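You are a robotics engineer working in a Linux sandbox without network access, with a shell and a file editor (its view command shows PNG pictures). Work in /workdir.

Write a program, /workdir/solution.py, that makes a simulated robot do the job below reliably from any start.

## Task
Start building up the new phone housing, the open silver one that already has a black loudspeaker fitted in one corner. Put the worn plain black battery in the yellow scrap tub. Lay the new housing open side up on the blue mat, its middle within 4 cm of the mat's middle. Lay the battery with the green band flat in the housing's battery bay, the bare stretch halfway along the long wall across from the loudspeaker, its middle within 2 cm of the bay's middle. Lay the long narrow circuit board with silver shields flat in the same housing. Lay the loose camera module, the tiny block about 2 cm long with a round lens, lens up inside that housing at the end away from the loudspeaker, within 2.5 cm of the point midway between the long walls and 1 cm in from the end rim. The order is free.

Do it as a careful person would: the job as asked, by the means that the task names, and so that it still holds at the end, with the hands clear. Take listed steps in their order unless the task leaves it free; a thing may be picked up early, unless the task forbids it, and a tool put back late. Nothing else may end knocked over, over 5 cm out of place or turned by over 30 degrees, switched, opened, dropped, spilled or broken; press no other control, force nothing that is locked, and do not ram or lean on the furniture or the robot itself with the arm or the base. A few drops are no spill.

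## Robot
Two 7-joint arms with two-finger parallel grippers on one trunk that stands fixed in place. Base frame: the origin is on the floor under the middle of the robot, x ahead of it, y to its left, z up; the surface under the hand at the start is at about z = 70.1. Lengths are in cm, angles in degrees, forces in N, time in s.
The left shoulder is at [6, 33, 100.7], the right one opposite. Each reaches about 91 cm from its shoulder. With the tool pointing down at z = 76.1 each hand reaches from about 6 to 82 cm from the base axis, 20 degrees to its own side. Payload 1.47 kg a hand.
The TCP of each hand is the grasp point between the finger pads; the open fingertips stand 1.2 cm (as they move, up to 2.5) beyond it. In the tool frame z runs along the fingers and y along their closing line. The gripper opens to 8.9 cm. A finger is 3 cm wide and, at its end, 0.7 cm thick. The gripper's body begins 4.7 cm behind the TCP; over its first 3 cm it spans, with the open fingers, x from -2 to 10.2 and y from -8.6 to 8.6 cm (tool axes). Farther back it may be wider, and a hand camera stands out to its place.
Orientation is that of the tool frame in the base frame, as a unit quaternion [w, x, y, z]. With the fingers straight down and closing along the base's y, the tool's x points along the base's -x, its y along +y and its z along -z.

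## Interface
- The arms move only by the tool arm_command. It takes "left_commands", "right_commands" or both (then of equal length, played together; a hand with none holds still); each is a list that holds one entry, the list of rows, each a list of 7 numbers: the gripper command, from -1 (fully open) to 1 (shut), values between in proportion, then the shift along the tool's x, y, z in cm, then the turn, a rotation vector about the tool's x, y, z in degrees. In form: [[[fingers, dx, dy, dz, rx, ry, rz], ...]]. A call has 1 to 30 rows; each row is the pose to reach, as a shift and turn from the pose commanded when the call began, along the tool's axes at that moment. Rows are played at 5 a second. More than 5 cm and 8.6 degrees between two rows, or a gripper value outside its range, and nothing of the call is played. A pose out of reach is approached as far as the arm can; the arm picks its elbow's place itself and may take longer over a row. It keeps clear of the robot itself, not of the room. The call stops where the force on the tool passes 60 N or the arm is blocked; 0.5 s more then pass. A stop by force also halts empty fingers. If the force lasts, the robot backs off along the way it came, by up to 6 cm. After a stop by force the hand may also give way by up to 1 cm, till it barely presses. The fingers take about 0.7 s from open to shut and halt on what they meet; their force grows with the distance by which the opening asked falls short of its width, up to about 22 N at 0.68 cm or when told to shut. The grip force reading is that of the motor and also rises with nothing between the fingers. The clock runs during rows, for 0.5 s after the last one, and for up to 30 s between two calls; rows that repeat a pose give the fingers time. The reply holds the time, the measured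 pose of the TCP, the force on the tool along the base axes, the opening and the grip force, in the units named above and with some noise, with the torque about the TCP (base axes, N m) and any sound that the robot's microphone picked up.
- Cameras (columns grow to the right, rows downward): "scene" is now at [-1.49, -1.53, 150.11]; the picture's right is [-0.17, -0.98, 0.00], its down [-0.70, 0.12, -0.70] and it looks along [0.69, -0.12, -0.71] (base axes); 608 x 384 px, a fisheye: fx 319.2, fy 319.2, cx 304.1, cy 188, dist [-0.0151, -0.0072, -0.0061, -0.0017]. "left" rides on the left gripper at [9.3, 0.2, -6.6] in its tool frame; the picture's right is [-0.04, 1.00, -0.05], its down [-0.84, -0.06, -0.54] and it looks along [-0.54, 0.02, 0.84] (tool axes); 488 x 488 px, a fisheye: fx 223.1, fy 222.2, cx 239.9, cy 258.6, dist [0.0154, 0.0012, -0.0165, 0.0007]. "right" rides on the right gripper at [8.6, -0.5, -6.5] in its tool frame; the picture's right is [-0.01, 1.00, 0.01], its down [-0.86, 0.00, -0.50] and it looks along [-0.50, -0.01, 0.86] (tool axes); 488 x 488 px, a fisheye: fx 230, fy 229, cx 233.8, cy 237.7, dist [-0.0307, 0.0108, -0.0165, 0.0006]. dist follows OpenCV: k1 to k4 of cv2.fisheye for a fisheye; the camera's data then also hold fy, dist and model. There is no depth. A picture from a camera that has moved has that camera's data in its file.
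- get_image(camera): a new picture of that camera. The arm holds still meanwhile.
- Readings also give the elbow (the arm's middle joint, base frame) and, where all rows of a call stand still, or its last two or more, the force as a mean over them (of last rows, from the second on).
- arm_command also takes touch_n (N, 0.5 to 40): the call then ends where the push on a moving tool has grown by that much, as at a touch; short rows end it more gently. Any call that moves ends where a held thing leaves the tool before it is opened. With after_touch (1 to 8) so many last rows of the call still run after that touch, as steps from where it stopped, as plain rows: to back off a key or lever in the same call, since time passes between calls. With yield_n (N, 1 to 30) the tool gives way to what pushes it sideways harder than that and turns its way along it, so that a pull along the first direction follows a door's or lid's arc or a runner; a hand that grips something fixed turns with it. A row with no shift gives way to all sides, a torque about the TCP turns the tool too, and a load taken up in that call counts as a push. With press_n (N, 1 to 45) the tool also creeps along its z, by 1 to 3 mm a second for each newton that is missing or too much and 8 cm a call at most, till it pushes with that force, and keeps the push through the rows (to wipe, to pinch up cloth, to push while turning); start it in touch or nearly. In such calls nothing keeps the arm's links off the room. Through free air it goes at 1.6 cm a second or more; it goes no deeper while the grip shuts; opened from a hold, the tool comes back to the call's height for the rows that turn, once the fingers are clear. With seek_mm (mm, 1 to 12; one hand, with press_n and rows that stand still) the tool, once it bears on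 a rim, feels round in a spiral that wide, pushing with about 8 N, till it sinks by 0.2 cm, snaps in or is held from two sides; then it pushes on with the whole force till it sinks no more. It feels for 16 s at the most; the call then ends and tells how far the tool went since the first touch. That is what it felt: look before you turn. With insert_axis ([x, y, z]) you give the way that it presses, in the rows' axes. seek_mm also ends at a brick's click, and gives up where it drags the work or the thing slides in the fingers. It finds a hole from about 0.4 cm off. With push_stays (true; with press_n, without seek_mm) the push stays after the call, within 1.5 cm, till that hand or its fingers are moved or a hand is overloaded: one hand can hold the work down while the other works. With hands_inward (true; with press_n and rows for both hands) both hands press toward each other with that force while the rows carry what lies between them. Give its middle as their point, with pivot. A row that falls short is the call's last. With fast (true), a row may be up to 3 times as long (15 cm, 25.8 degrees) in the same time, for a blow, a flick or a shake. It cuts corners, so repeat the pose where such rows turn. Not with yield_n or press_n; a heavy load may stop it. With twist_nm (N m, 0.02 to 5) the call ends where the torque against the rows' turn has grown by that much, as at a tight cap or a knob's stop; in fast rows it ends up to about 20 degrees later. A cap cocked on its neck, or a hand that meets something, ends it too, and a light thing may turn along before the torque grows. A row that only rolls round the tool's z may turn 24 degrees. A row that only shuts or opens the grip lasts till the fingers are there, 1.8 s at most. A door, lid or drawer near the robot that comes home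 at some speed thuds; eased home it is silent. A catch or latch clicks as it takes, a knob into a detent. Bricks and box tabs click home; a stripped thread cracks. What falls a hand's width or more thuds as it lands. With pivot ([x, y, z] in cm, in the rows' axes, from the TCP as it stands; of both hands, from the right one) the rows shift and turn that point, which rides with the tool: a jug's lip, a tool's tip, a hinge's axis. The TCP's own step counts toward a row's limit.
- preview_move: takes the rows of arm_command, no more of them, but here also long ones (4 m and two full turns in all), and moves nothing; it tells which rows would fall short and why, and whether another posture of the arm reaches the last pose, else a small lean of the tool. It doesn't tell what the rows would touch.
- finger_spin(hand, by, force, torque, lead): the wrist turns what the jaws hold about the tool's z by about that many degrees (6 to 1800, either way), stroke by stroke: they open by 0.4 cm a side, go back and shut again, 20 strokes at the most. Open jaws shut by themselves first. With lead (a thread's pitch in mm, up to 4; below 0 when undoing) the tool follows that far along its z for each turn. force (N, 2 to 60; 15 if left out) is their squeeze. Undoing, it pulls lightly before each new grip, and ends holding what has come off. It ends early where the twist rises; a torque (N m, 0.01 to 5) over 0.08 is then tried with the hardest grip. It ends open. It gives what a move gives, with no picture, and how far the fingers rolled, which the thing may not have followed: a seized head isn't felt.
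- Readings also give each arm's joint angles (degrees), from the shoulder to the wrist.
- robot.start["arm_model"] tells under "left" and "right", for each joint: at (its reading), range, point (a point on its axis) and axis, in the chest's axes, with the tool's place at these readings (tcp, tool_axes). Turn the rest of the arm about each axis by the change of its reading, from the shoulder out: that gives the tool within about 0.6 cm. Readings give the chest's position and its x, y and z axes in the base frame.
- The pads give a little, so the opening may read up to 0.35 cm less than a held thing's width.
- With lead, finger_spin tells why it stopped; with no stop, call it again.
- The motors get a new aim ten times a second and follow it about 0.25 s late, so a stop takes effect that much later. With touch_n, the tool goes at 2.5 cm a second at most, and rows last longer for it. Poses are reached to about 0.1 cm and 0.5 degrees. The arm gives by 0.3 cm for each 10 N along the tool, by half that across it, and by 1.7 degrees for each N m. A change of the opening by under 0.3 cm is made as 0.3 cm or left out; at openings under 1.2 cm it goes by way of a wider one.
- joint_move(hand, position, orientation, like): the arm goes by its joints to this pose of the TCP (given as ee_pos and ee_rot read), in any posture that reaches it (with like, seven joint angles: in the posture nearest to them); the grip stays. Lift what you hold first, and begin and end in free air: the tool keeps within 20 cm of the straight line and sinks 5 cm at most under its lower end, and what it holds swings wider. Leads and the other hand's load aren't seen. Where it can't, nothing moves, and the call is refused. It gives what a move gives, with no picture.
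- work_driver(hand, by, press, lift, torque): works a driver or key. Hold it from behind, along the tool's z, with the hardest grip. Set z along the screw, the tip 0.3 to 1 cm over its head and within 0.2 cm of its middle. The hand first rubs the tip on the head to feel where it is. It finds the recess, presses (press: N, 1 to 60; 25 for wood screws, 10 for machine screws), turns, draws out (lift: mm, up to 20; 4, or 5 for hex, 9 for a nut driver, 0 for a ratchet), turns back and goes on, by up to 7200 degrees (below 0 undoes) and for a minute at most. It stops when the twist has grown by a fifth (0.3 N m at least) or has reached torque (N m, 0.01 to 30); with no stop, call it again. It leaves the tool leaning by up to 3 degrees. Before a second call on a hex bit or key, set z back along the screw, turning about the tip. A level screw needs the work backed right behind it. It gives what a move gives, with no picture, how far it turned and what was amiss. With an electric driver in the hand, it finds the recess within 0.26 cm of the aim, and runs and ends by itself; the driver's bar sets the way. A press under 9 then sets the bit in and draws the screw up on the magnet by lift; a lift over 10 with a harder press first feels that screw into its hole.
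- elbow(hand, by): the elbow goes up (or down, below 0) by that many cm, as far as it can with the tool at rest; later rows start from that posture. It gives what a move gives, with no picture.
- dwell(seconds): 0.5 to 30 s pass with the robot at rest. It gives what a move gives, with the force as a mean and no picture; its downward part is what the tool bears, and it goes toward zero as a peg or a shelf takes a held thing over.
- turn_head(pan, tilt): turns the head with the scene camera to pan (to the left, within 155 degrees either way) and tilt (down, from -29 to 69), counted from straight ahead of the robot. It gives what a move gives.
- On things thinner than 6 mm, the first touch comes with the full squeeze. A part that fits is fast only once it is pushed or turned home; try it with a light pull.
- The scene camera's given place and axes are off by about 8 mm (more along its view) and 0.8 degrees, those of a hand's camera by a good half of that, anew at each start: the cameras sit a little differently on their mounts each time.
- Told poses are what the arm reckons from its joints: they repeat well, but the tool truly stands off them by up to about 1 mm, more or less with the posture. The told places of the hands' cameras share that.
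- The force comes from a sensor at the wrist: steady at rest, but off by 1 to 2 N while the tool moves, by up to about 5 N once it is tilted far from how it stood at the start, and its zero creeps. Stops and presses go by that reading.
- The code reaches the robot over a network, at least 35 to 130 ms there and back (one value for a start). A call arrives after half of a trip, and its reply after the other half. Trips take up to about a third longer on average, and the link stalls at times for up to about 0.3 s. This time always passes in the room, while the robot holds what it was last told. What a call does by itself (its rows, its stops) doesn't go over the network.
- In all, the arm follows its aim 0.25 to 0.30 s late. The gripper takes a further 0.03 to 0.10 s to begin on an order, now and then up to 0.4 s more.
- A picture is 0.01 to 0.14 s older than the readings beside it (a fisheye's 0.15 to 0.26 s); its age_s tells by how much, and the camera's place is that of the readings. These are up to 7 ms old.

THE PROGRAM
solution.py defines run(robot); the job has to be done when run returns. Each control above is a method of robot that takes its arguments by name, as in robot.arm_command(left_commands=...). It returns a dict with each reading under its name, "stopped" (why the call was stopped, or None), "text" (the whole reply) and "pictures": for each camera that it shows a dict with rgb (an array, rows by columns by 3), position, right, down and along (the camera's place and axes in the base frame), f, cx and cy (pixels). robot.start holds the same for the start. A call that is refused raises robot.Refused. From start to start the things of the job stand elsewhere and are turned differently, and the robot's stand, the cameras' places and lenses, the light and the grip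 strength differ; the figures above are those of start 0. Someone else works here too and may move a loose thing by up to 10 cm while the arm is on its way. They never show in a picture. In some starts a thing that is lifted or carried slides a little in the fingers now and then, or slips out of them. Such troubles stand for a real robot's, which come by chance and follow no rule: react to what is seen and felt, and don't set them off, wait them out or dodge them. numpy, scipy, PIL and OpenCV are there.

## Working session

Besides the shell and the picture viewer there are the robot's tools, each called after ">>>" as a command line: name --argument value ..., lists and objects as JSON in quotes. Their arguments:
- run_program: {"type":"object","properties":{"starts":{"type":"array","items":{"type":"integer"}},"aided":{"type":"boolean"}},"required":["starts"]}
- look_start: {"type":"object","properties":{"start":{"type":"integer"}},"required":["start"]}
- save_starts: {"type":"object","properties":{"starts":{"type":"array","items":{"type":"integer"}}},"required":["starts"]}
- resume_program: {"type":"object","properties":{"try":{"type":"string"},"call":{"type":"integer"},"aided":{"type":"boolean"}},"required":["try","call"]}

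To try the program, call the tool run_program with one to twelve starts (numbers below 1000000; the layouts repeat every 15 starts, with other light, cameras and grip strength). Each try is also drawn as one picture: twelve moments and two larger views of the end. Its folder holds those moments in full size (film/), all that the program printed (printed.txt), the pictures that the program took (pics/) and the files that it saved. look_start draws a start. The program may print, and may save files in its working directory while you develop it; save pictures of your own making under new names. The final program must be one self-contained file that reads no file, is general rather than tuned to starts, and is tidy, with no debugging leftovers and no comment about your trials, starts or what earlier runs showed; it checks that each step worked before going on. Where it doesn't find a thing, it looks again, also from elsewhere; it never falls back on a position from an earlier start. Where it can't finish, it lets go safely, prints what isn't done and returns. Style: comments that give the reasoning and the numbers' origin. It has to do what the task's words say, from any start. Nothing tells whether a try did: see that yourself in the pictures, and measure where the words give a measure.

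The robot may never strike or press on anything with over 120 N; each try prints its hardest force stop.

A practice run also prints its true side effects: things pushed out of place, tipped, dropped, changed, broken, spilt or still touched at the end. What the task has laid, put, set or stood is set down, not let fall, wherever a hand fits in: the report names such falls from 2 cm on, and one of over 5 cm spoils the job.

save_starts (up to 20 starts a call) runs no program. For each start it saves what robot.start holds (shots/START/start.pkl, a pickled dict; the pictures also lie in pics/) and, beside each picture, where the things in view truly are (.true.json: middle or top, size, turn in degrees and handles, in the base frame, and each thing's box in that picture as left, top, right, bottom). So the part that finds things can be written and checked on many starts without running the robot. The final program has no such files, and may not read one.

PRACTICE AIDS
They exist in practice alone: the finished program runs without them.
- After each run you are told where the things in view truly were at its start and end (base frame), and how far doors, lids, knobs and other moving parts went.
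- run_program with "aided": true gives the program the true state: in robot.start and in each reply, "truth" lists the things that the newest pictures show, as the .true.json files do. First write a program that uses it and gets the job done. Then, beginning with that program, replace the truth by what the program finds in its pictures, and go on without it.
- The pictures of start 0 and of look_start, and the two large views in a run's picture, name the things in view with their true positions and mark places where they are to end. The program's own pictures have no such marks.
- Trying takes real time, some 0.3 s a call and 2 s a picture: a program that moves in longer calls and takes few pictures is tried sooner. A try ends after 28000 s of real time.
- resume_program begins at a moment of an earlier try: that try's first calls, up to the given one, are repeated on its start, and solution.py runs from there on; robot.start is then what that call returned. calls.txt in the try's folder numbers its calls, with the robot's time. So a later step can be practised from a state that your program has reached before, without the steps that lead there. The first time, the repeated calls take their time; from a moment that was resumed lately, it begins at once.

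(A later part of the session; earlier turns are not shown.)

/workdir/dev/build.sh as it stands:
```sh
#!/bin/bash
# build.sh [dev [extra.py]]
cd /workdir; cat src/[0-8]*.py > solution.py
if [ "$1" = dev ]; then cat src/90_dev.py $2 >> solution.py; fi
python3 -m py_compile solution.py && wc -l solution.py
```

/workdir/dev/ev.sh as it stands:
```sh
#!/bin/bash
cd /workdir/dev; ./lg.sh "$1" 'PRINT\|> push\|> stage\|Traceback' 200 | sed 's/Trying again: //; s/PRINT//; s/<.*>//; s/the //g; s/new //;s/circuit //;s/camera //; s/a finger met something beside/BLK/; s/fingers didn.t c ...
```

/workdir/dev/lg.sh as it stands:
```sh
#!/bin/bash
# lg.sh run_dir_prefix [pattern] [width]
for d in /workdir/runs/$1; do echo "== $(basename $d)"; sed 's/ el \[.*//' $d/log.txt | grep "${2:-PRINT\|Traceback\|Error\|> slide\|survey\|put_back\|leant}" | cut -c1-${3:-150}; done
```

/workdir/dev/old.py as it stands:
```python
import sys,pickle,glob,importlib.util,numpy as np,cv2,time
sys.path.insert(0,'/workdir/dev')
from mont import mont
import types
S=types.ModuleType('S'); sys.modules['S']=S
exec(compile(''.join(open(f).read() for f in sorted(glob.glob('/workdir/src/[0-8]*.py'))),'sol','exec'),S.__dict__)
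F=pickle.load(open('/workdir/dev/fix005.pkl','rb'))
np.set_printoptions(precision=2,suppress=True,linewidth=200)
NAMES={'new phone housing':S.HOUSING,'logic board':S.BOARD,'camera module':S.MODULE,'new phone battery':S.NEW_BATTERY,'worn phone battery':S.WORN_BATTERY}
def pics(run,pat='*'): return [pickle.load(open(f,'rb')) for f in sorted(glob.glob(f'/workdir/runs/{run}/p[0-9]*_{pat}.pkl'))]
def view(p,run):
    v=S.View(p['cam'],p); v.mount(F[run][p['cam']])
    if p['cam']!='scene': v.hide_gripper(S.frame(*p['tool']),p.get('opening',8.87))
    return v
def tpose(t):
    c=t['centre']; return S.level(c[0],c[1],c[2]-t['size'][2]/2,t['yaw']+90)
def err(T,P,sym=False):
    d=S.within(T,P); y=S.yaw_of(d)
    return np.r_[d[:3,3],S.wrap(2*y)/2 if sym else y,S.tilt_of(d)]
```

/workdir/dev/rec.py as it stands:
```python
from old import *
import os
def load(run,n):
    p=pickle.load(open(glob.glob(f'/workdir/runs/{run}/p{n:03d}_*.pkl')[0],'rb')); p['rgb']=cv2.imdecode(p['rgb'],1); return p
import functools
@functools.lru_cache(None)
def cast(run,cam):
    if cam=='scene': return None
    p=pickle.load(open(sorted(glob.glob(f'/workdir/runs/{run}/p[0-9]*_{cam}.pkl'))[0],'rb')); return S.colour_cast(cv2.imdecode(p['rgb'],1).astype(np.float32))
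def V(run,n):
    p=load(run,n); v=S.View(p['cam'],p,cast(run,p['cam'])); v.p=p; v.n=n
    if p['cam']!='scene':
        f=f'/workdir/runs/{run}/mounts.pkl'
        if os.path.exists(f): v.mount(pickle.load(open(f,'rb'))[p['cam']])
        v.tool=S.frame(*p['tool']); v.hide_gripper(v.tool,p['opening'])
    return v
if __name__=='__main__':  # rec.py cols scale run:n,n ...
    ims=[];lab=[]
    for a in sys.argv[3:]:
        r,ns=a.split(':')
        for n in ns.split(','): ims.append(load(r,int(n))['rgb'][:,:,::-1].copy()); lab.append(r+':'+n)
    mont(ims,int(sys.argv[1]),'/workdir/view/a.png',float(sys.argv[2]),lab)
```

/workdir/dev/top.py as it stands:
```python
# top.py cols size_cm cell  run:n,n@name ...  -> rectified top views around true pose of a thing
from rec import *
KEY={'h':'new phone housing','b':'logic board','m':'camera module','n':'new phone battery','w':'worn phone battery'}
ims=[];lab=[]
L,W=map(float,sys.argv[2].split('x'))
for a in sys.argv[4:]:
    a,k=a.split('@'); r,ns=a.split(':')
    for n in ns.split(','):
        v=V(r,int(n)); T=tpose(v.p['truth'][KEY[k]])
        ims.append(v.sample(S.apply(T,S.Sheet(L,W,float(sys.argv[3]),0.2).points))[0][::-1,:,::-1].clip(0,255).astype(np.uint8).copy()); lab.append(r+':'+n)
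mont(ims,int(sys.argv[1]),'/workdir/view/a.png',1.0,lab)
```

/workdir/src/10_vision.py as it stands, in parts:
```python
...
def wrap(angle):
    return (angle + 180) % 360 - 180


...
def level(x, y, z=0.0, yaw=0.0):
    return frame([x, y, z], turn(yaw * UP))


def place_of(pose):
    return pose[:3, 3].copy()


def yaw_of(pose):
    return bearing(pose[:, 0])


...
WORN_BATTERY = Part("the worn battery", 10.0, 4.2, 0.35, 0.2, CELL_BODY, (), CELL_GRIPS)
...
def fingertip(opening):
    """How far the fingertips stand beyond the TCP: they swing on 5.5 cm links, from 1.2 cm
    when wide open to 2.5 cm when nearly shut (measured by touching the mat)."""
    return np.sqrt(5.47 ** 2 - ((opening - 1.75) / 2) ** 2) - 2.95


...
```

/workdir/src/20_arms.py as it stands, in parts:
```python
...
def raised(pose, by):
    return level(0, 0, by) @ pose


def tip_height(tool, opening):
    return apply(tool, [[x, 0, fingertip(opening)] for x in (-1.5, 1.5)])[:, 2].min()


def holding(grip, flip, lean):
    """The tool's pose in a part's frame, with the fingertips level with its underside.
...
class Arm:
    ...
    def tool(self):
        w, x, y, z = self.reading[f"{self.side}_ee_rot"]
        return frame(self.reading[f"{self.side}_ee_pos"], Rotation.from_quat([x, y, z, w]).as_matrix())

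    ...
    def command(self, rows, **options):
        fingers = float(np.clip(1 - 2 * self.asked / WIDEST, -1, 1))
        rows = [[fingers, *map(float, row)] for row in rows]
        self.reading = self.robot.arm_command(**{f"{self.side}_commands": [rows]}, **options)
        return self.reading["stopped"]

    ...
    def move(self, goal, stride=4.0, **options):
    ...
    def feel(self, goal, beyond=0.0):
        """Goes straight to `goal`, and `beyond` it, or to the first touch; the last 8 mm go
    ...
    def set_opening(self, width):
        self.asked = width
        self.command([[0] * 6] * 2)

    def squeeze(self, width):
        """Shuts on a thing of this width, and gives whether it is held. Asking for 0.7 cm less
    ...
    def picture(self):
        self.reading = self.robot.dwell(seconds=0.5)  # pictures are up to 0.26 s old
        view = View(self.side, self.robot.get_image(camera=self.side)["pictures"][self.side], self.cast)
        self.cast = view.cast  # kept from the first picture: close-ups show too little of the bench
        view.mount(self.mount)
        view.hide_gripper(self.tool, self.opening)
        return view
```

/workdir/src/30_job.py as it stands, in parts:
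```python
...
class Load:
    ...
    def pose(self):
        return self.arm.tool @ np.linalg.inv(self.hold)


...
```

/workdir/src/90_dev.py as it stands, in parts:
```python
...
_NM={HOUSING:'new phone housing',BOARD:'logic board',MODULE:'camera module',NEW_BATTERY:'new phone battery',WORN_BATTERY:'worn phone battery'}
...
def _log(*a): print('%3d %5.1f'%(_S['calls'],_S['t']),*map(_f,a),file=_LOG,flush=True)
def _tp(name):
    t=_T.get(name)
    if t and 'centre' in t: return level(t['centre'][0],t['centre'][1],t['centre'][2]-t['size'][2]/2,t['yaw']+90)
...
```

```bash
cd /workdir; cp -r src src_v021; dev/ev.sh '021*' 520; n=$(grep -n "force" runs/021_start152/log.txt | head -1 | cut -d: -f1); sed -n "$((n-22)),$((n+5))p" runs/021_start152/log.txt | sed 's/ el \[.*//' | cut -c1-200; grep -h "stopped.*force\|passed" runs/0[12]*/log.txt | cut -c1-170 | head
```

```text
021_start151: 179 module GONE;261 DROP board 5.01;263 board SLIP;273 sl board -90 4.00;335 sl board -90 4.00;401 sl board -90 4.00;532 DROP bat 1.47;534 bat SLIP;603 DONE;
021_start152: 228 board SLIP;271 board SLIP;318 DROP board 3.31;320 board SLIP;390 DROP bat 1.24;392 bat SLIP;456 DONE;
021_start155: 236 DROP board 0.70;238 board SLIP;310 DROP bat 1.49;312 bat SLIP;379 DONE;
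021_start157: 238 DROP board 4.73;240 board SLIP;250 sl board -90 4.00;336 DROP bat 3.71;338 bat SLIP;381 sl module -90 0.78;412 MISS module;444 DONE;
021_start158: 170 module GONE;255 DROP board 2.80;257 board SLIP;325 bat SLIP;369 MISS bat;410 MISS bat;451 MISS bat;479 sl bat -90 2.00;533 MISS bat;583 DROP bat 3.60;585 bat SLIP;651 DONE;
021_start160: 236 DROP board 3.00;238 board SLIP;279 sl board 0 0.40;323 DROP bat 3.27;325 bat SLIP;389 DONE;

 78 118.8       . arm_c r [40.35 -7.7  79.49] o 8.88 F [ 0.6 -0.4 -0.3] M [0.08 0.09 0.02]
 80 119.8    fit worn battery/o [v20 v21 v22] 3 -> [0.92 <50.08 -0.79 70.88 y0.7 t0.0>] moved 0.11 ERR [-0.02  0.01  0.03] yaw 0.7 truetilt 0
 80 119.8    fit worn battery/o [v20 v21 v22] 4 -> [0.93 <50.10 -0.80 70.77 y0.7 t0.0>] moved 0.12 ERR [-0.    0.   -0.08] yaw 0.7 truetilt 0
 80 119.8    fit worn battery/o [v20 v21 v22] 6 -> [0.93 <50.10 -0.80 70.76 y0.6 t2.0>] moved 0.00 ERR [-0.   -0.   -0.09] yaw 0.6 truetilt 0
 80 119.8    fit worn battery/o [v20 v21 v22] 3 -> [0.92 <50.08 -0.79 70.88 y0.7 t0.0>] moved 0.09 ERR [-0.02  0.01  0.03] yaw 0.7 truetilt 0
 80 119.8    fit worn battery/o [v20 v21 v22] 4 -> [0.93 <50.10 -0.80 70.77 y0.7 t0.0>] moved 0.08 ERR [-0.    0.   -0.08] yaw 0.7 truetilt 0
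 80 119.8    fit worn battery/o [v20 v21 v22] 6 -> [0.93 <50.10 -0.80 70.76 y0.6 t2.0>] moved 0.00 ERR [-0.   -0.   -0.09] yaw 0.6 truetilt 0
 80 119.8 = locate  worn battery -> <50.10 -0.80 70.77 y0.7 t0.0> (2.0s) ERR [-0.    0.   -0.08] yaw 0.7 truetilt 0
 80 119.8 = lies_right  worn battery <50.10 -0.80 70.77 y0.7 t0.0> -> False (0.0s) 
 80 119.8 > pick  worn battery <50.10 -0.80 70.77 y0.7 t0.0> right G(0,0,0,4.2) <0.00 0.00 2.38 y0.0 t0.0>
 81 122.2       . arm_c r [50.08 -0.76 79.55] o 5.29 F [ 0.4 -0.2 -0.7] M [0.03 0.08 0.  ]
 82 126.0       . arm_c r [50.16 -0.84 74.97] o 5.29 F [ 0.2 -0.2 -0.1] M [0.03 0.04 0.01]
 82 126.0 = feel right <50.10 -0.80 74.99 y0.7 t0.0> -> -0.02 (0.0s) 
 84 127.0    fit worn battery [v23] 3 -> [0.94 <50.03 -0.81 70.77 y0.5 t0.0>] moved 0.07 ERR [-0.07 -0.01 -0.08] yaw 0.5 truetilt 0
 85 130.0       . arm_c r [50.11 -0.84 73.08] o 5.29 F [ 0.6 -0.3  0.4] M [0.02 0.09 0.01]
 86 131.3       . arm_c r [50.1  -0.83 73.08] o 5.29 F [ 0.2 -0.5  0.6] M [ 0.06  0.06 -0.01]
 86 131.3 = feel right <50.10 -0.80 72.99 y0.7 t0.0> -> 0.09 (0.0s) 
 87 132.1       . arm_c r [50.1  -0.78 73.07] o 5.37 F [-2.  -2.7  7.9] M [-0.05  0.18 -0.02]
 88 132.8       . arm_c r [50.1  -0.78 73.07] o 5.37 F [-2.  -2.8  6.7] M [ 0.    0.14 -0.02]
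 89 134.0       . arm_c r [50.11 -0.63 73.15] o 4.91 F [-1.1 -0.7  6.6] M [0.06 0.2  0.01]
 90 135.2       . arm_c r [50.14 -0.67 73.19] o 4.59 F [-1.3 -0.8  8. ] M [ 0.    0.19 -0.03]
 91 136.2       . arm_c r [50.23 -0.72 73.27] o 4.24 F [ 0.  -2.   3.4] M [0.04 0.15 0.01]
 91 136.2    ! stopped in row 2 (right hand): the force on the tool passed its limit at 126 N (the readings are from after the stop); the commanded pose is now the measured one
 92 137.6       . arm_c r [50.19 -0.59 73.26] o 4.21 F [ 0.  -1.   2.9] M [0.1  0.16 0.  ]
 93 138.8       . arm_c r [50.19 -0.59 73.27] o 4.21 F [ 0.  -1.   2.5] M [0.06 0.12 0.06]
 95 139.8 > carry  <65.65 -21.44 70.78 y21.0 t0.0> 76.03
 96 141.7       . arm_c r [50.19 -0.68 78.32] o 4.21 F [ 0.6 -0.2 -0.9] M [0.02 0.11 0.01]
 97 144.8       . arm_c r [ 65.77 -21.47  78.39] o 4.21 F [ 0.1 -0.2 -0.2] M [ 0.02  0.05 -0.01]
202 309.4    ! stops so far: 1, the hardest at 60 N | stopped in row 1 (left hand): the force on the tool passed its limit at 60 N (the readings are from after the stop);
492 824.7 PRINT Trying again: stopped in row 28 (left hand): the force on the tool changed by as much as was asked; the commanded pose now lies on the row's line, as far 
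569 952.5 PRINT Trying again: stopped in row 14 (left hand): the force on the tool changed by as much as was asked; the commanded pose now lies on the row's line, as far 
584 976.3 PRINT Trying again: stopped in row 7 (left hand): the force on the tool changed by as much as was asked; the commanded pose now lies on the row's line, as far a
363 558.3    ! stopped in row 1 (right hand): the force on the tool passed its limit at 60 N (the readings are from after the stop); the commanded pose is now the measure
 91 136.2    ! stopped in row 2 (right hand): the force on the tool passed its limit at 126 N (the readings are from after the stop); the commanded pose is now the measur
```

```bash
cd /workdir; for f in $(grep -l "passed its limit" runs/*/log.txt); do [ $f = runs/021_start152/log.txt ] && continue; echo $f; n=$(grep -n "passed its limit" $f | head -1 | cut -d: -f1); head -$n $f | grep "> pick" | tail -1 | cut -c1-140; sed -n "$((n-7)),$((n+1))p" $f | sed 's/ el \[.*//' | cut -c1-130; done; echo; grep -A14 "> pick  worn" runs/020_start152/log.txt | head -17 | tail -11 | sed 's/ el \[.*//' | cut -c1-130; sed -n 85,94p runs/021_start152/calls.txt | cut -c1-200; cd dev; python3 rec.py 2 1.6 021_start152:23,24
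```

```text
runs/015_start0/log.txt
194 295.9 > pick  circuit board <79.47 19.97 70.06 y-144.9 t0.0> left G(-3.5,-0.87,0,1.75) <-3.67 -0.87 2.88 y180.0 t20.0>
198 303.5    fit circuit board [v46] 3 -> [0.85 <79.47 19.95 70.06 y-145.0 t0.0>] moved 0.02 ERR [0.05 0.02 0.01] yaw -0.0 truetil
198 303.5    fit circuit board/o [v46] 3 -> [0.08 <79.72 19.36 70.06 y-142.7 t0.0>] moved 0.66 ERR [0.19 0.65 0.01] yaw 2.3 trueti
199 306.3       . arm_c l [81.98 22.76 73.19] o 2.58 F [0.3 0.3 0.3] M [ 0.    0.01 -0.01]
200 307.7       . arm_c l [81.98 22.75 73.19] o 2.58 F [0.2 0.4 0.6] M [0.01 0.04 0.  ]
200 307.7 = feel left <81.97 22.79 72.93 y35.1 t20.0> -> 0.26 (0.0s) 
201 308.5       . arm_c l [81.93 22.75 73.16] o 2.58 F [-0.5  0.2  4.7] M [0.09 0.12 0.02]
202 309.4       . arm_c l [82.05 22.73 73.22] o 1.53 F [0.  0.  0.5] M [-0.03  0.03  0.  ]
202 309.4    ! stops so far: 1, the hardest at 60 N | stopped in row 1 (left hand): the force on the tool passed its limit at 60 N
203 310.5    ! stops so far: 1, the hardest at 60 N
runs/018_start132/log.txt
352 533.5 > pick  circuit board <56.00 5.23 71.92 y77.4 t12.4> right G(0.3,-0.87,0,1.75) <0.30 -0.87 2.52 y0.0 t0.0>
358 552.3       . arm_c r [57.46  5.37 74.33] o 2.55 F [-0.8 -0.3  1.7] M [0.02 0.02 0.01]
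359 554.2       . arm_c r [57.53  5.38 74.31] o 2.55 F [-0.6 -0.5  1.5] M [0.05 0.09 0.01]
359 554.2 = feel right <57.43 5.30 74.17 y77.4 t12.4> -> 0.15 (0.0s) 
360 555.1       . arm_c r [57.66  5.34 74.2 ] o 2.59 F [ 0.7 -1.1  5.5] M [ 0.02 -0.09  0.  ]
361 556.1       . arm_c r [57.78  5.32 74.22] o 2.11 F [ 1.2 -0.9  6.5] M [ 0.02 -0.08 -0.01]
362 557.4       . arm_c r [57.79  5.33 74.25] o 1.78 F [ 1.7 -0.5  5.4] M [ 0.09 -0.05 -0.03]
363 558.3       . arm_c r [57.8   5.34 74.44] o 1.07 F [-0.1 -0.3  1.4] M [0.02 0.04 0.01]
363 558.3    ! stopped in row 1 (right hand): the force on the tool passed its limit at 60 N (the readings are from after the stop
364 559.6       . arm_c r [57.79  5.32 74.41] o 2.52 F [ 0.  -0.1  0.3] M [0.02 0.01 0.01]

 86 133.3       . arm_c r [50.12 -0.76 73.1 ] o 5.29 F [ 0.3 -0.5  0.7] M [0.04 0.09 0.  ]
 86 133.3 = feel right <50.10 -0.81 72.99 y0.6 t0.0> -> 0.11 (0.0s) 
 87 134.1       . arm_c r [50.12 -0.73 73.08] o 5.37 F [-2.3 -2.5  7.9] M [-0.07  0.11 -0.04]
 88 134.8       . arm_c r [50.12 -0.73 73.08] o 5.37 F [-2.1 -2.5  6.6] M [-0.04  0.07 -0.03]
 89 136.0       . arm_c r [50.16 -0.6  73.16] o 4.91 F [-1.6 -1.1  6.8] M [0.04 0.07 0.  ]
 90 137.2       . arm_c r [50.16 -0.73 73.19] o 4.56 F [-0.4 -1.2  6.7] M [0.01 0.16 0.01]
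 91 138.3       . arm_c r [50.18 -0.73 73.23] o 4.24 F [-0.1 -1.3  7.2] M [0.01 0.22 0.  ]
 92 139.8       . arm_c r [50.31 -0.55 73.61] o 3.81 F [ 0.4 -0.6 -0.1] M [0.08 0.07 0.  ]
 92 139.8    ! stopped in row 1 (right hand): the held thing left the tool; the commanded pose is now the measured one
--
113 158.0 > pick  worn battery <50.25 -0.36 70.76 y-0.2 t0.0> right G(-2.8,0,0,4.2) <-2.80 0.00 2.38 y0.0 t0.0>
85 130.0 s arm_command
86 131.3 s arm_command
87 132.1 s arm_command
88 132.8 s arm_command
89 134.0 s arm_command
90 135.2 s arm_command
91 136.2 s arm_command
92 137.6 s arm_command
93 138.8 s arm_command
94 139.8 s dwell
```

View /workdir/view/a.png

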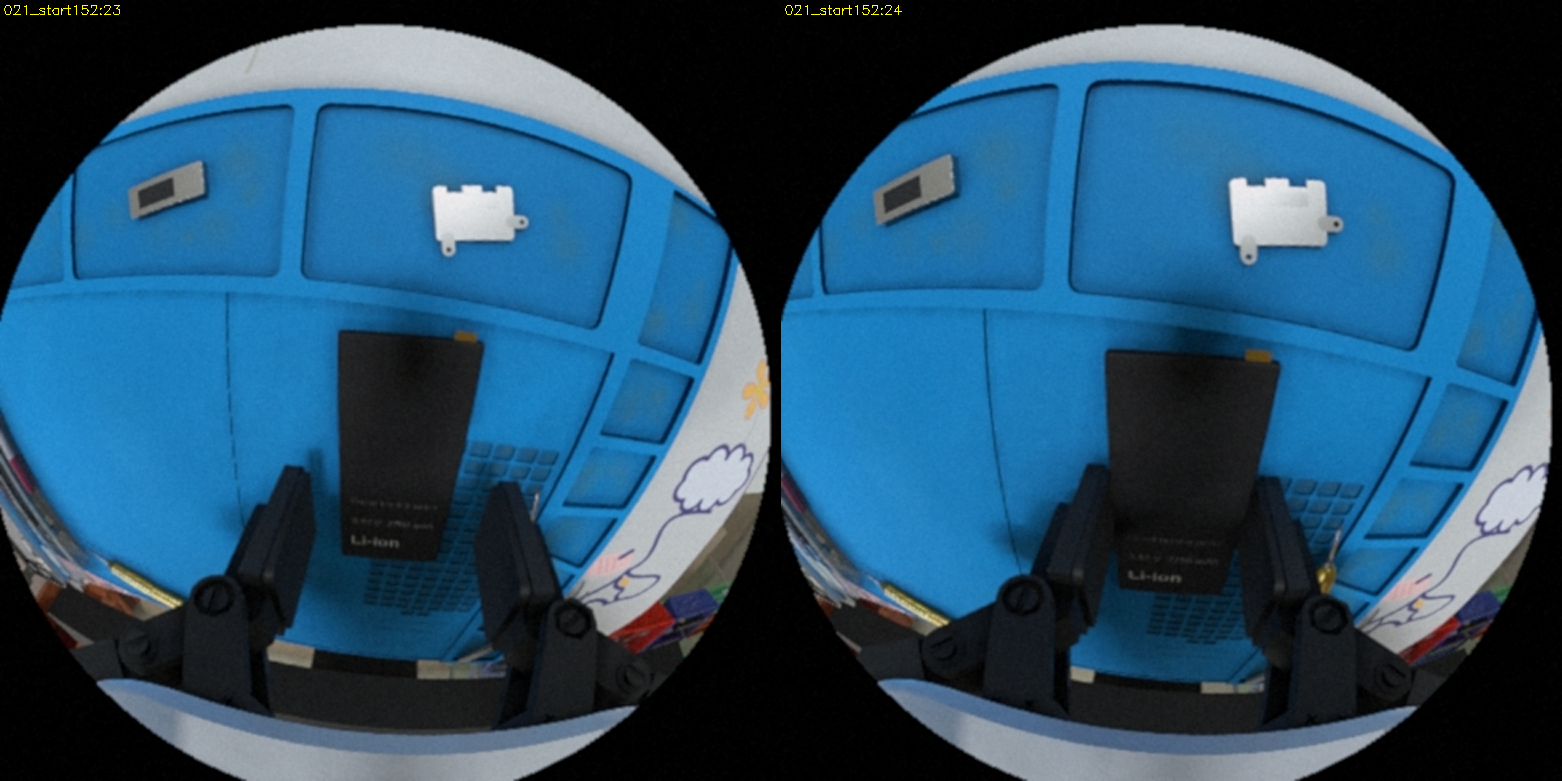

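```bash
cd /workdir && cat > dev/x8.py <<'EOF'
# repeated squeezes with different closing schemes
def _test(robot):
    arm=Arm(robot,'right'); part=WORN_BATTERY; grip=part.grips[0]; w=grip.width; rng=np.random.default_rng(1)
    R={}; z0=70.8
    def step(o,ev):
        arm.asked=o; s=arm.command([[0,0,0.002*k,0,0,0] for k in (1,2,3)],touch_n=20)
        if s: ev.append('%.1f:%s'%(o-w,'T' if 'asked' in s else 'L' if 'left the' in s else s.split('limit at')[-1][:5]))
    for rep in range(14):
      for name,pre1,steps1,pre2,steps2 in (('cur',.45,(.72,.34,-.04,-.42,-.8),0,()),('near',.45,(.8,.46,.12,-.3,-.8),0,()),('nopre',0,(.8,.46,.12,-.3,-.8),0,()),
            ('late',0,(.8,.46,.12),.45,(-.3,-.8)),('late2',0,(.8,.46,.12),.8,(-.3,-.8)),('one',.45,(-.8,),0,())):
        robot.dwell(seconds=0.5)
        if name=='cur': robot.get_image(camera='right')
        P=_tp(_NM[part]); pose=level(*P[:2,3],z0,wrap(2*yaw_of(P))/2)@level(0,rng.normal()*.05)
        wide=w+1.1; growth=fingertip(w)-fingertip(wide); down=pose@holding(grip,0,0)@level(0,0,growth)
        arm.asked=wide; arm.move(raised(down,1.0)); f=arm.feel(down,beyond=.45); zt=arm.tool[2,3]+growth; ev=[]
        if pre1: arm.move(raised(arm.tool,-pre1))
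        arm.move(arm.tool@level(0,0,-growth))
        for o in steps1: step(w+o,ev)
        if pre2: arm.move(raised(arm.tool,-pre2))
        F=arm.reading['right_ft_force'][2]
        for o in steps2: step(w+o,ev)
        R.setdefault(name,[]).append((arm.tool[2,3]-zt,arm.opening,F,ev))
        arm.set_opening(wide); arm.move(raised(arm.tool,1.0))
    for k,v in R.items():
        _log('RES',k,'F %.1f'%np.mean([x[2] for x in v]),'dz',' '.join('%.2f'%x[0] for x in v),'miss',sum(x[1]<w-.3 for x in v),'ev',' '.join('/'.join(x[3]) for x in v if x[3]))
EOF
dev/build.sh dev dev/x8.py
```

```text
1666 solution.py
```

>>> resume_program --try "021_start152" --call 81 --aided true

```text
start 152: the program ran to its end; ended at 1381 s after 1036 calls; force stops 1, the hardest at 60 N; side effects: the hand isn't clear of battery old; picture: runs/022_start152/film.png
truly, at the start (base frame, cm): worn phone battery middle [50.1, -0.8, 71.0], turned -90.0 degrees; scrap tub top [65.7, -21.5, 71.0], turned 113.0 degrees; new phone housing middle [43.1, 28.5, 74.1], turned -77.0 degrees; blue silicone mat middle [47.6, 11.3, 70.9], turned -94.0 degrees; new phone battery middle [72.3, 5.2, 70.8], turned -99.0 degrees; new housing battery bay top [42.2, 29.6, 73.8], turned -77.0 degrees; logic board middle [70.8, 13.0, 70.7], turned -113.0 degrees; camera module middle [60.1, 18.9, 71.1], turned -75.0 degrees; new housing bracket seat top [49.6, 30.4, 73.9], turned -77.0 degrees; brass screwdriver with a blue ring middle [44.5, -6.9, 71.6], turned -80.0 degrees; blue ringed driver swivel cap middle [38.4, -8.0, 71.6], turned to 0.0 degrees (shut 0.0, open 360.0); tweezer leg middle [36.6, -9.4, 71.4], turned to -0.0 degrees (shut 0.0, open 3.0); curved tweezers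 middle [37.5, -9.5, 71.1], turned -27.0 degrees; cable bracket middle [58.5, -2.3, 71.0], turned -81.0 degrees; tool case lid middle [44.4, 28.0, 73.5], turned to -0.0 degrees (shut 0.0, open 178.0); new charging board middle [36.1, 27.9, 74.0], turned -77.0 degrees
truly, at the end (base frame, cm): worn phone battery middle [51.0, 9.2, 71.0], turned -89.0 degrees; scrap tub top [65.7, -21.5, 71.0], turned 113.0 degrees; new phone housing middle [43.1, 28.6, 74.1], turned -77.0 degrees; blue silicone mat middle [47.8, 11.7, 70.9], turned -93.0 degrees; new phone battery middle [72.3, 5.2, 70.8], turned -99.0 degrees; new housing battery bay top [42.2, 29.7, 73.8], turned -77.0 degrees; logic board middle [70.8, 13.0, 70.7], turned -113.0 degrees; camera module middle [60.2, 19.1, 71.1], turned -74.0 degrees; new housing bracket seat top [49.7, 30.5, 73.9], turned -77.0 degrees; vibration motor middle [59.6, 7.0, 71.0], turned -83.0 degrees; cable bracket middle [58.7, -2.0, 71.0], turned -81.0 degrees; brass screwdriver with a black ring middle [36.9, 15.7, 71.4], turned -23.0 degrees; small red and white brush middle [48.6, 24.8, 71.5], turned 102.0 degrees; black ringed driver swivel cap middle [34.5, 10.0, 71.6], turned to -1.5 degrees (shut 0.0, open 360.0); bamboo probe stick middle [48.4, 25.4, 71.4], turned -78.0 degrees; brass screwdriver with a blue ring middle [44.7, -6.7, 71.6], turned -79.0 degrees
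truly, parts that move: blue ringed driver swivel cap turns from 0 (shut) to 360 (open) degrees: 0 at the start, 0 to 0 on the way, 0 at the end; tweezer leg turns from 0 (shut) to 3 (open) degrees: -0 at the start, -0 to -0 on the way, -0 at the end; tool case lid turns from 0 (shut) to 178 (open) degrees: -0 at the start, -0 to -0 on the way, -0 at the end; faceted driver swivel cap turns from 0 (shut) to 360 (open) degrees: 0 at the start, 0 to 0 on the way, 0 at the end; black ringed driver swivel cap turns from 0 (shut) to 360 (open) degrees: -0 at the start, -1.5 to -0 on the way, -1.5 at the end
```

```bash
cd /workdir; grep RES runs/022_start152/log.txt | cut -c1-330; n=$(grep -n "passed its limit" runs/022_start152/log.txt | head -1 | cut -d: -f1); sed -n "$((n-6)),$((n+2))p" runs/022_start152/log.txt | sed 's/ el \[.*//' | cut -c1-120
```

```text
1036 1381.3 RES cur F 7.8 dz -0.03 -0.01 0.00 0.00 0.00 0.01 0.02 -0.02 0.00 0.00 -0.02 -0.01 0.02 -0.02 miss 0 ev -0.0:L
1036 1381.3 RES near F 8.1 dz 0.38 0.00 0.02 0.01 -0.02 0.01 0.01 -0.01 0.02 -0.02 0.00 0.03 0.02 0.00 miss 1 ev 0.1: 60 N/-0.3:L
1036 1381.3 RES nopre F 1.3 dz 0.03 -0.01 0.02 0.03 -0.01 0.03 0.01 0.02 0.00 -0.02 -0.01 0.02 0.01 0.03 miss 0 ev 
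1036 1381.3 RES late F 7.5 dz 0.35 0.00 0.00 0.00 -0.01 0.01 0.01 0.00 0.01 0.02 0.00 -0.02 0.00 0.01 miss 1 ev 
1036 1381.3 RES late2 F 14.0 dz 0.00 0.01 -0.03 -0.05 -0.01 -0.01 0.01 0.02 0.01 0.01 0.00 -0.01 0.00 -0.01 miss 0 ev 
1036 1381.3 RES one F 8.1 dz 0.02 0.01 0.01 0.03 0.03 0.00 -0.02 0.02 0.01 0.00 0.03 0.01 -0.01 -0.01 miss 0 ev 
 18 144.4 = feel right <50.10 -0.66 73.02 y0.0 t0.0> -> 0.07 (0.0s) 
 19 145.1       . arm_c r [50.14 -0.59 73.07] o 5.37 F [-2.  -2.6  7.6] M [-0.01  0.18 -0.01]
 20 145.9       . arm_c r [50.14 -0.61 73.08] o 5.37 F [-1.3 -1.4  5.9] M [ 0.03  0.17 -0.01]
 21 147.3       . arm_c r [50.15 -0.54 73.15] o 5.00 F [-1.3 -1.9  6.6] M [0.07 0.17 0.  ]
 22 148.6       . arm_c r [50.18 -0.51 73.19] o 4.67 F [-0.8 -0.8  6.1] M [ 0.04  0.16 -0.01]
 23 149.6       . arm_c r [50.31 -0.44 73.44] o 4.32 F [-0.5  0.1  3.6] M [ 0.03  0.05 -0.01]
 23 149.6    ! stopped in row 2 (right hand): the force on the tool passed its limit at 60 N (the readings are from afte
 24 151.4       . arm_c r [50.34 -0.44 73.57] o 3.92 F [ 0.2 -0.7  1.8] M [0.01 0.09 0.  ]
 24 151.4    ! stopped in row 3 (right hand): the held thing left the tool; the commanded pose is now the measured one
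```

```bash
cd /workdir; grep -A1 "= feel" runs/022_start152/log.txt | grep "arm_c" | sed 's/ el \[.*//; s/ *\. arm_c r//' | awk 'NR<=15 || NR%12==1' | cut -c1-100; sed -n '45,58p' runs/022_start152/log.txt | sed 's/ el \[.*//; s/ *\. arm_c r//' | cut -c1-100; cd dev; python3 top.py 2 14x11 0.02 021_start152:20,21@w
```

```text
  6 128.6 [50.1  -0.82 73.06] o 5.37 F [-2.6 -2.5  7.7] M [-0.09  0.05 -0.03]
 19 145.1 [50.14 -0.59 73.07] o 5.37 F [-2.  -2.6  7.6] M [-0.01  0.18 -0.01]
 32 161.1 [49.83 -0.29 73.2 ] o 5.32 F [ 0.2 -0.5  0.2] M [0.06 0.04 0.01]
 44 175.3 [49.99 -0.34 73.25] o 5.32 F [ 0.3 -0.4 -0.4] M [0.05 0.06 0.  ]
 57 191.9 [49.99  0.43 73.23] o 5.29 F [ 0.8 -0.2 -0.2] M [0.04 0.13 0.01]
 70 208.3 [50.09  0.64 73.05] o 5.37 F [-2.2 -2.4  7.2] M [-0.06  0.13 -0.02]
 80 219.4 [50.16  0.76 73.08] o 5.37 F [-2.2 -2.3  7.3] M [-0.09  0.13 -0.01]
 93 235.5 [50.14  1.02 73.07] o 5.37 F [-2.2 -1.2  7.6] M [-0.1   0.15 -0.05]
106 251.6 [50.04  1.13 73.2 ] o 5.32 F [0.1 0.  0.1] M [0.   0.04 0.  ]
118 266.1 [50.06  1.24 73.24] o 5.32 F [ 0.2 -0.8  0. ] M [0.1  0.05 0.02]
131 282.2 [50.01  1.38 73.18] o 5.32 F [ 1.  -0.2  0. ] M [0.02 0.15 0.01]
144 298.2 [50.23  1.57 73.06] o 5.37 F [-1.7 -2.6  7.8] M [-0.05  0.21 -0.02]
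154 308.9 [50.22  1.7  73.06] o 5.37 F [-1.9 -2.5  7.4] M [-0.09  0.2  -0.01]
167 325.2 [50.26  1.83 73.07] o 5.37 F [-1.9 -2.3  6.8] M [-0.08  0.18 -0.01]
180 341.4 [50.23  1.87 73.21] o 5.32 F [ 0.6  0.4 -0.1] M [-0.07  0.1   0.01]
302 487.5 [50.29  3.23 73.07] o 5.37 F [-2.3 -2.6  7.3] M [-0.05  0.06 -0.03]
450 667.4 [50.59  4.81 73.06] o 5.37 F [-2.1 -2.2  6.7] M [-0.1   0.12  0.01]
598 846.5 [50.55  5.86 73.09] o 5.37 F [-2.5 -3.2  6.4] M [-0.06  0.01 -0.03]
746 1028.0 [50.9   7.17 73.05] o 5.37 F [-2.4 -2.4  6.2] M [-0.04  0.05 -0.01]
894 1208.4 [50.94  8.23 73.07] o 5.37 F [-2.  -2.2  7. ] M [-0.04  0.11 -0.05]
 44 175.3 [49.99 -0.34 73.25] o 5.32 F [ 0.3 -0.4 -0.4] M [0.05 0.06 0.  ]
 45 176.5 [49.91 -0.34 73.3 ] o 5.00 F [ 0.6 -0.4 -0.4] M [0.07 0.1  0.01]
 46 177.7 [49.92 -0.34 73.2 ] o 4.59 F [ 0.6 -0.3  0.4] M [0.05 0.1  0.  ]
 47 179.0 [49.93 -0.33 73.23] o 4.32 F [1.2 0.2 0.8] M [0.   0.14 0.  ]
 48 179.8 [49.93 -0.3  73.22] o 4.35 F [-1.7 -2.4  8.1] M [-0.07  0.17 -0.02]
 49 181.2 [49.98 -0.27 73.25] o 4.21 F [-2.5 -1.4  9.8] M [-0.08  0.13 -0.07]
 50 183.1 [50.15 -0.19 73.58] o 3.67 F [-1.9 -2.7 13.6] M [ 0.31  0.09 -0.03]
 51 184.9 [50.13 -0.17 73.55] o 5.29 F [ 0.6 -0.3 -0.2] M [0.04 0.1  0.01]
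 52 185.7 [50.01 -0.32 73.77] o 5.29 F [ 0.7 -0.4 -0.3] M [0.06 0.12 0.  ]
 54 187.5 [49.94  0.47 74.  ] o 5.29 F [ 0.7 -0.5 -0.4] M [0.06 0.1  0.01]
 55 189.8 [50.06  0.38 73.11] o 5.29 F [ 0.6 -0.3  0.2] M [0.01 0.1  0.  ]
 56 191.2 [50.01  0.42 73.1 ] o 5.29 F [ 0.3 -0.6  0.8] M [0.05 0.13 0.01]
 56 191.2 = feel right <50.00 0.45 73.02 y0.0 t0.0> -> 0.07 (0.0s) 
 57 191.9 [49.99  0.43 73.23] o 5.29 F [ 0.8 -0.2 -0.2] M [0.04 0.13 0.01]
```

View /workdir/view/a.png

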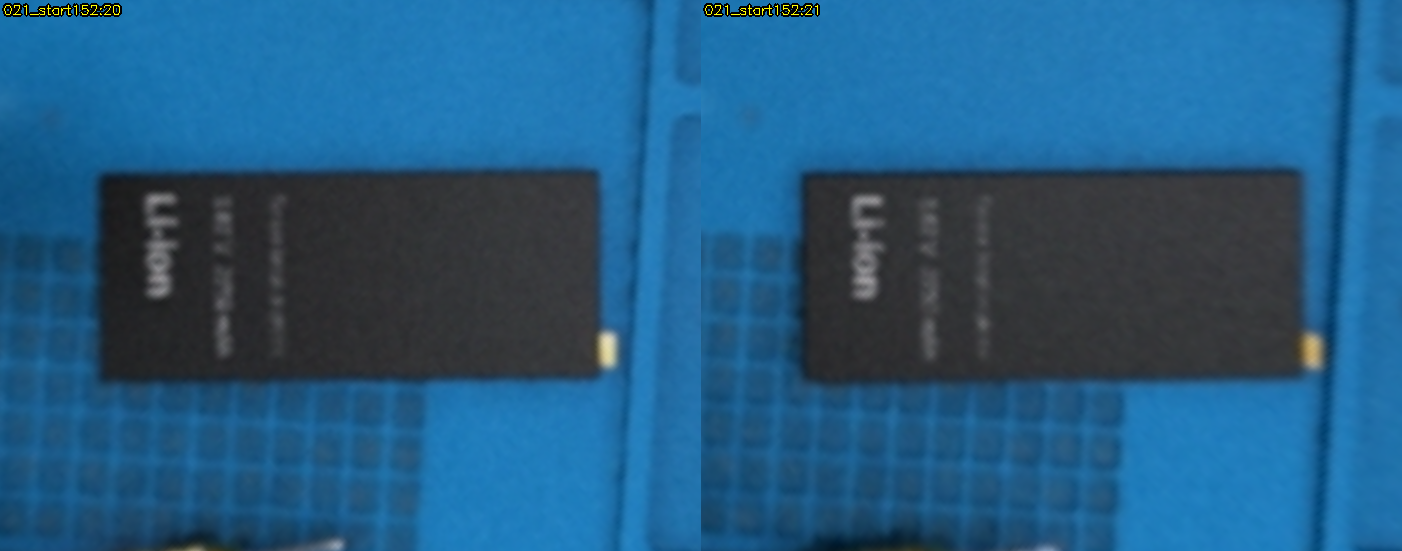

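```bash
cd /workdir && cat > dev/x8.py <<'EOF'
def _test(robot):
    arm=Arm(robot,'right'); part=WORN_BATTERY; grip=part.grips[1]; w=grip.width; rng=np.random.default_rng(1)
    R={}; z0=70.8; wide=w+1.1; growth=fingertip(w)-fingertip(wide)
    pose=level(50.1,-0.8,z0,0); down=pose@holding(grip,0,0)@level(0,0,growth)
    arm.asked=wide; arm.move(raised(down,1.0)); arm.feel(down,beyond=.45); arm.squeeze(w); arm.move(raised(arm.tool,1)); arm.move(level(0,11,0)@arm.tool); arm.move(raised(arm.tool,-0.9)); arm.set_opening(wide); arm.move(raised(arm.tool,1.5))
    def step(o,ev):
        arm.asked=o; s=arm.command([[0,0,0.002*k,0,0,0] for k in (1,2,3)],touch_n=15)
        if s: ev.append('%.1f:%s'%(o-w,'T' if 'asked' in s else 'L' if 'left the' in s else s.split('limit at')[-1][:5]))
    for y in (-1.6,-1.2,-0.8,-0.6,-0.4,0,0.4):
      for pre in (0,0.2,.45):
        down=level(50.1,y,z0,0)@holding(part.grips[0],0,0)@level(0,0,growth)
        arm.asked=wide; arm.move(raised(down,1.0)); f=arm.feel(down,beyond=.45); ev=[]; zs=[tip_height(arm.tool,arm.opening)-z0]
        arm.move(raised(arm.tool,growth-pre))
        for o in (.8,.46,.12,-.25): step(w+o,ev); zs.append(tip_height(arm.tool,arm.opening)-z0)
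        _log('RES',y,pre,'F %.1f'%arm.reading['right_ft_force'][2],np.array(zs),'drift',place_of(arm.tool)[:2]-[50.1,y],' '.join(ev))
        arm.move(raised(arm.tool,1.0))
    arm.asked=8.9; arm.move(level(-7,2,3)@arm.tool); arm.picture()
EOF
dev/build.sh dev dev/x8.py
```

```text
1658 solution.py
```

>>> resume_program --try "021_start152" --call 81

```text
start 152: the program ran to its end; ended at 389 s after 209 calls; force stops 0; side effects: none; picture: runs/023_start152/film.png
truly, at the start (base frame, cm): worn phone battery middle [50.1, -0.8, 71.0], turned -90.0 degrees; scrap tub top [65.7, -21.5, 71.0], turned 113.0 degrees; new phone housing middle [43.1, 28.5, 74.1], turned -77.0 degrees; blue silicone mat middle [47.6, 11.3, 70.9], turned -94.0 degrees; new phone battery middle [72.3, 5.2, 70.8], turned -99.0 degrees; new housing battery bay top [42.2, 29.6, 73.8], turned -77.0 degrees; logic board middle [70.8, 13.0, 70.7], turned -113.0 degrees; camera module middle [60.1, 18.9, 71.1], turned -75.0 degrees; new housing bracket seat top [49.6, 30.4, 73.9], turned -77.0 degrees; brass screwdriver with a blue ring middle [44.5, -6.9, 71.6], turned -80.0 degrees; blue ringed driver swivel cap middle [38.4, -8.0, 71.6], turned to 0.0 degrees (shut 0.0, open 360.0); tweezer leg middle [36.6, -9.4, 71.4], turned to -0.0 degrees (shut 0.0, open 3.0); curved tweezers middle [37.5, -9.5, 71.1], turned -27.0 degrees; cable bracket middle [58.5, -2.3, 71.0], turned -81.0 degrees; tool case lid middle [44.4, 28.0, 73.5], turned to -0.0 degrees (shut 0.0, open 178.0); new charging board middle [36.1, 27.9, 74.0], turned -77.0 degrees
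truly, at the end (base frame, cm): worn phone battery middle [50.6, 10.4, 71.0], turned -90.0 degrees; scrap tub top [65.7, -21.5, 71.0], turned 113.0 degrees; new phone housing middle [43.1, 28.5, 74.1], turned -77.0 degrees; blue silicone mat middle [47.6, 11.4, 70.9], turned -94.0 degrees; new phone battery middle [72.3, 5.2, 70.8], turned -99.0 degrees; new housing battery bay top [42.2, 29.6, 73.8], turned -77.0 degrees; logic board middle [70.8, 13.0, 70.7], turned -113.0 degrees; camera module middle [60.1, 18.9, 71.1], turned -75.0 degrees; new housing bracket seat top [49.6, 30.4, 73.9], turned -77.0 degrees; brass screwdriver with a blue ring middle [44.6, -6.9, 71.6], turned -80.0 degrees; blue ringed driver swivel cap middle [38.4, -8.0, 71.6], turned to 0.0 degrees (shut 0.0, open 360.0); black ringed driver swivel cap middle [34.4, 9.9, 71.6], turned to -0.1 degrees (shut 0.0, open 360.0); tweezer leg middle [36.6, -9.4, 71.4], turned to -0.0 degrees (shut 0.0, open 3.0); curved tweezers middle [37.5, -9.5, 71.1], turned -27.0 degrees; brass screwdriver with a black ring middle [36.8, 15.6, 71.4], turned -23.0 degrees; cable bracket middle [58.5, -2.3, 71.0], turned -81.0 degrees
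truly, parts that move: blue ringed driver swivel cap turns from 0 (shut) to 360 (open) degrees: 0 at the start, 0 to 0 on the way, 0 at the end; tweezer leg turns from 0 (shut) to 3 (open) degrees: -0 at the start, -0 to -0 on the way, -0 at the end; tool case lid turns from 0 (shut) to 178 (open) degrees: -0 at the start, -0 to -0 on the way, -0 at the end; black ringed driver swivel cap turns from 0 (shut) to 360 (open) degrees: -0 at the start, -0.1 to -0 on the way, -0.1 at the end
```

```bash
cd /workdir; grep RES runs/023_start152/log.txt | cut -c11-130
```

```text
RES -1.60 0 F 0.9 [0.08 0.23 0.17 0.06 0.07] drift [ 0.12 -0.04] 
RES -1.60 0.20 F 5.4 [0.06 0.05 0.05 0.05 0.07] drift [0.01 0.08] 
RES -1.60 0.45 F 9.2 [0.06 0.07 0.07 0.06 0.06] drift [0.14 0.09] 
RES -1.20 0 F 0.8 [0.07 0.21 0.08 0.07 0.06] drift [0.01 0.07] 
RES -1.20 0.20 F 4.9 [0.07 0.06 0.04 0.07 0.05] drift [0.07 0.01] 
RES -1.20 0.45 F 9.3 [0.07 0.08 0.07 0.05 0.05] drift [0.1  0.13] 
RES -0.80 0 F 0.8 [0.08 0.19 0.13 0.09 0.08] drift [0.12 0.  ] 
RES -0.80 0.20 F 5.9 [0.06 0.09 0.08 0.06 0.06] drift [0.06 0.05] 
RES -0.80 0.45 F 0.9 [0.08 0.07 0.06 0.06 0.07] drift [0.12 0.19] 0.1:L
RES -0.60 0 F 1.0 [0.08 0.21 0.07 0.06 0.05] drift [0.05 0.04] 
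RES -0.60 0.20 F 5.4 [0.07 0.07 0.07 0.07 0.05] drift [-0.03  0.15] 
RES -0.60 0.45 F 0.6 [0.08 0.06 0.05 0.07 0.07] drift [0.08 0.08] 0.1:L
RES -0.40 0 F 0.9 [0.06 0.23 0.08 0.06 0.06] drift [ 0.09 -0.01] 
RES -0.40 0.20 F 4.5 [0.08 0.09 0.09 0.07 0.07] drift [0.02 0.1 ] 
RES -0.40 0.45 F 9.1 [0.08 0.06 0.06 0.05 0.06] drift [0.14 0.1 ] 
RES 0 0 F 1.1 [0.09 0.21 0.06 0.05 0.07] drift [-0.01  0.06] 
RES 0 0.20 F 5.3 [0.06 0.06 0.08 0.04 0.04] drift [0.07 0.04] 
RES 0 0.45 F 9.7 [0.06 0.07 0.07 0.06 0.06] drift [0.13 0.12] 
RES 0.40 0 F 1.1 [0.06 0.24 0.08 0.08 0.07] drift [-0.01  0.05] 
RES 0.40 0.20 F 3.2 [0.06 0.06 0.06 0.06 0.05] drift [0.08 0.03] 
RES 0.40 0.45 F 9.2 [0.06 0.05 0.07 0.07 0.06] drift [0.17 0.13] 
```

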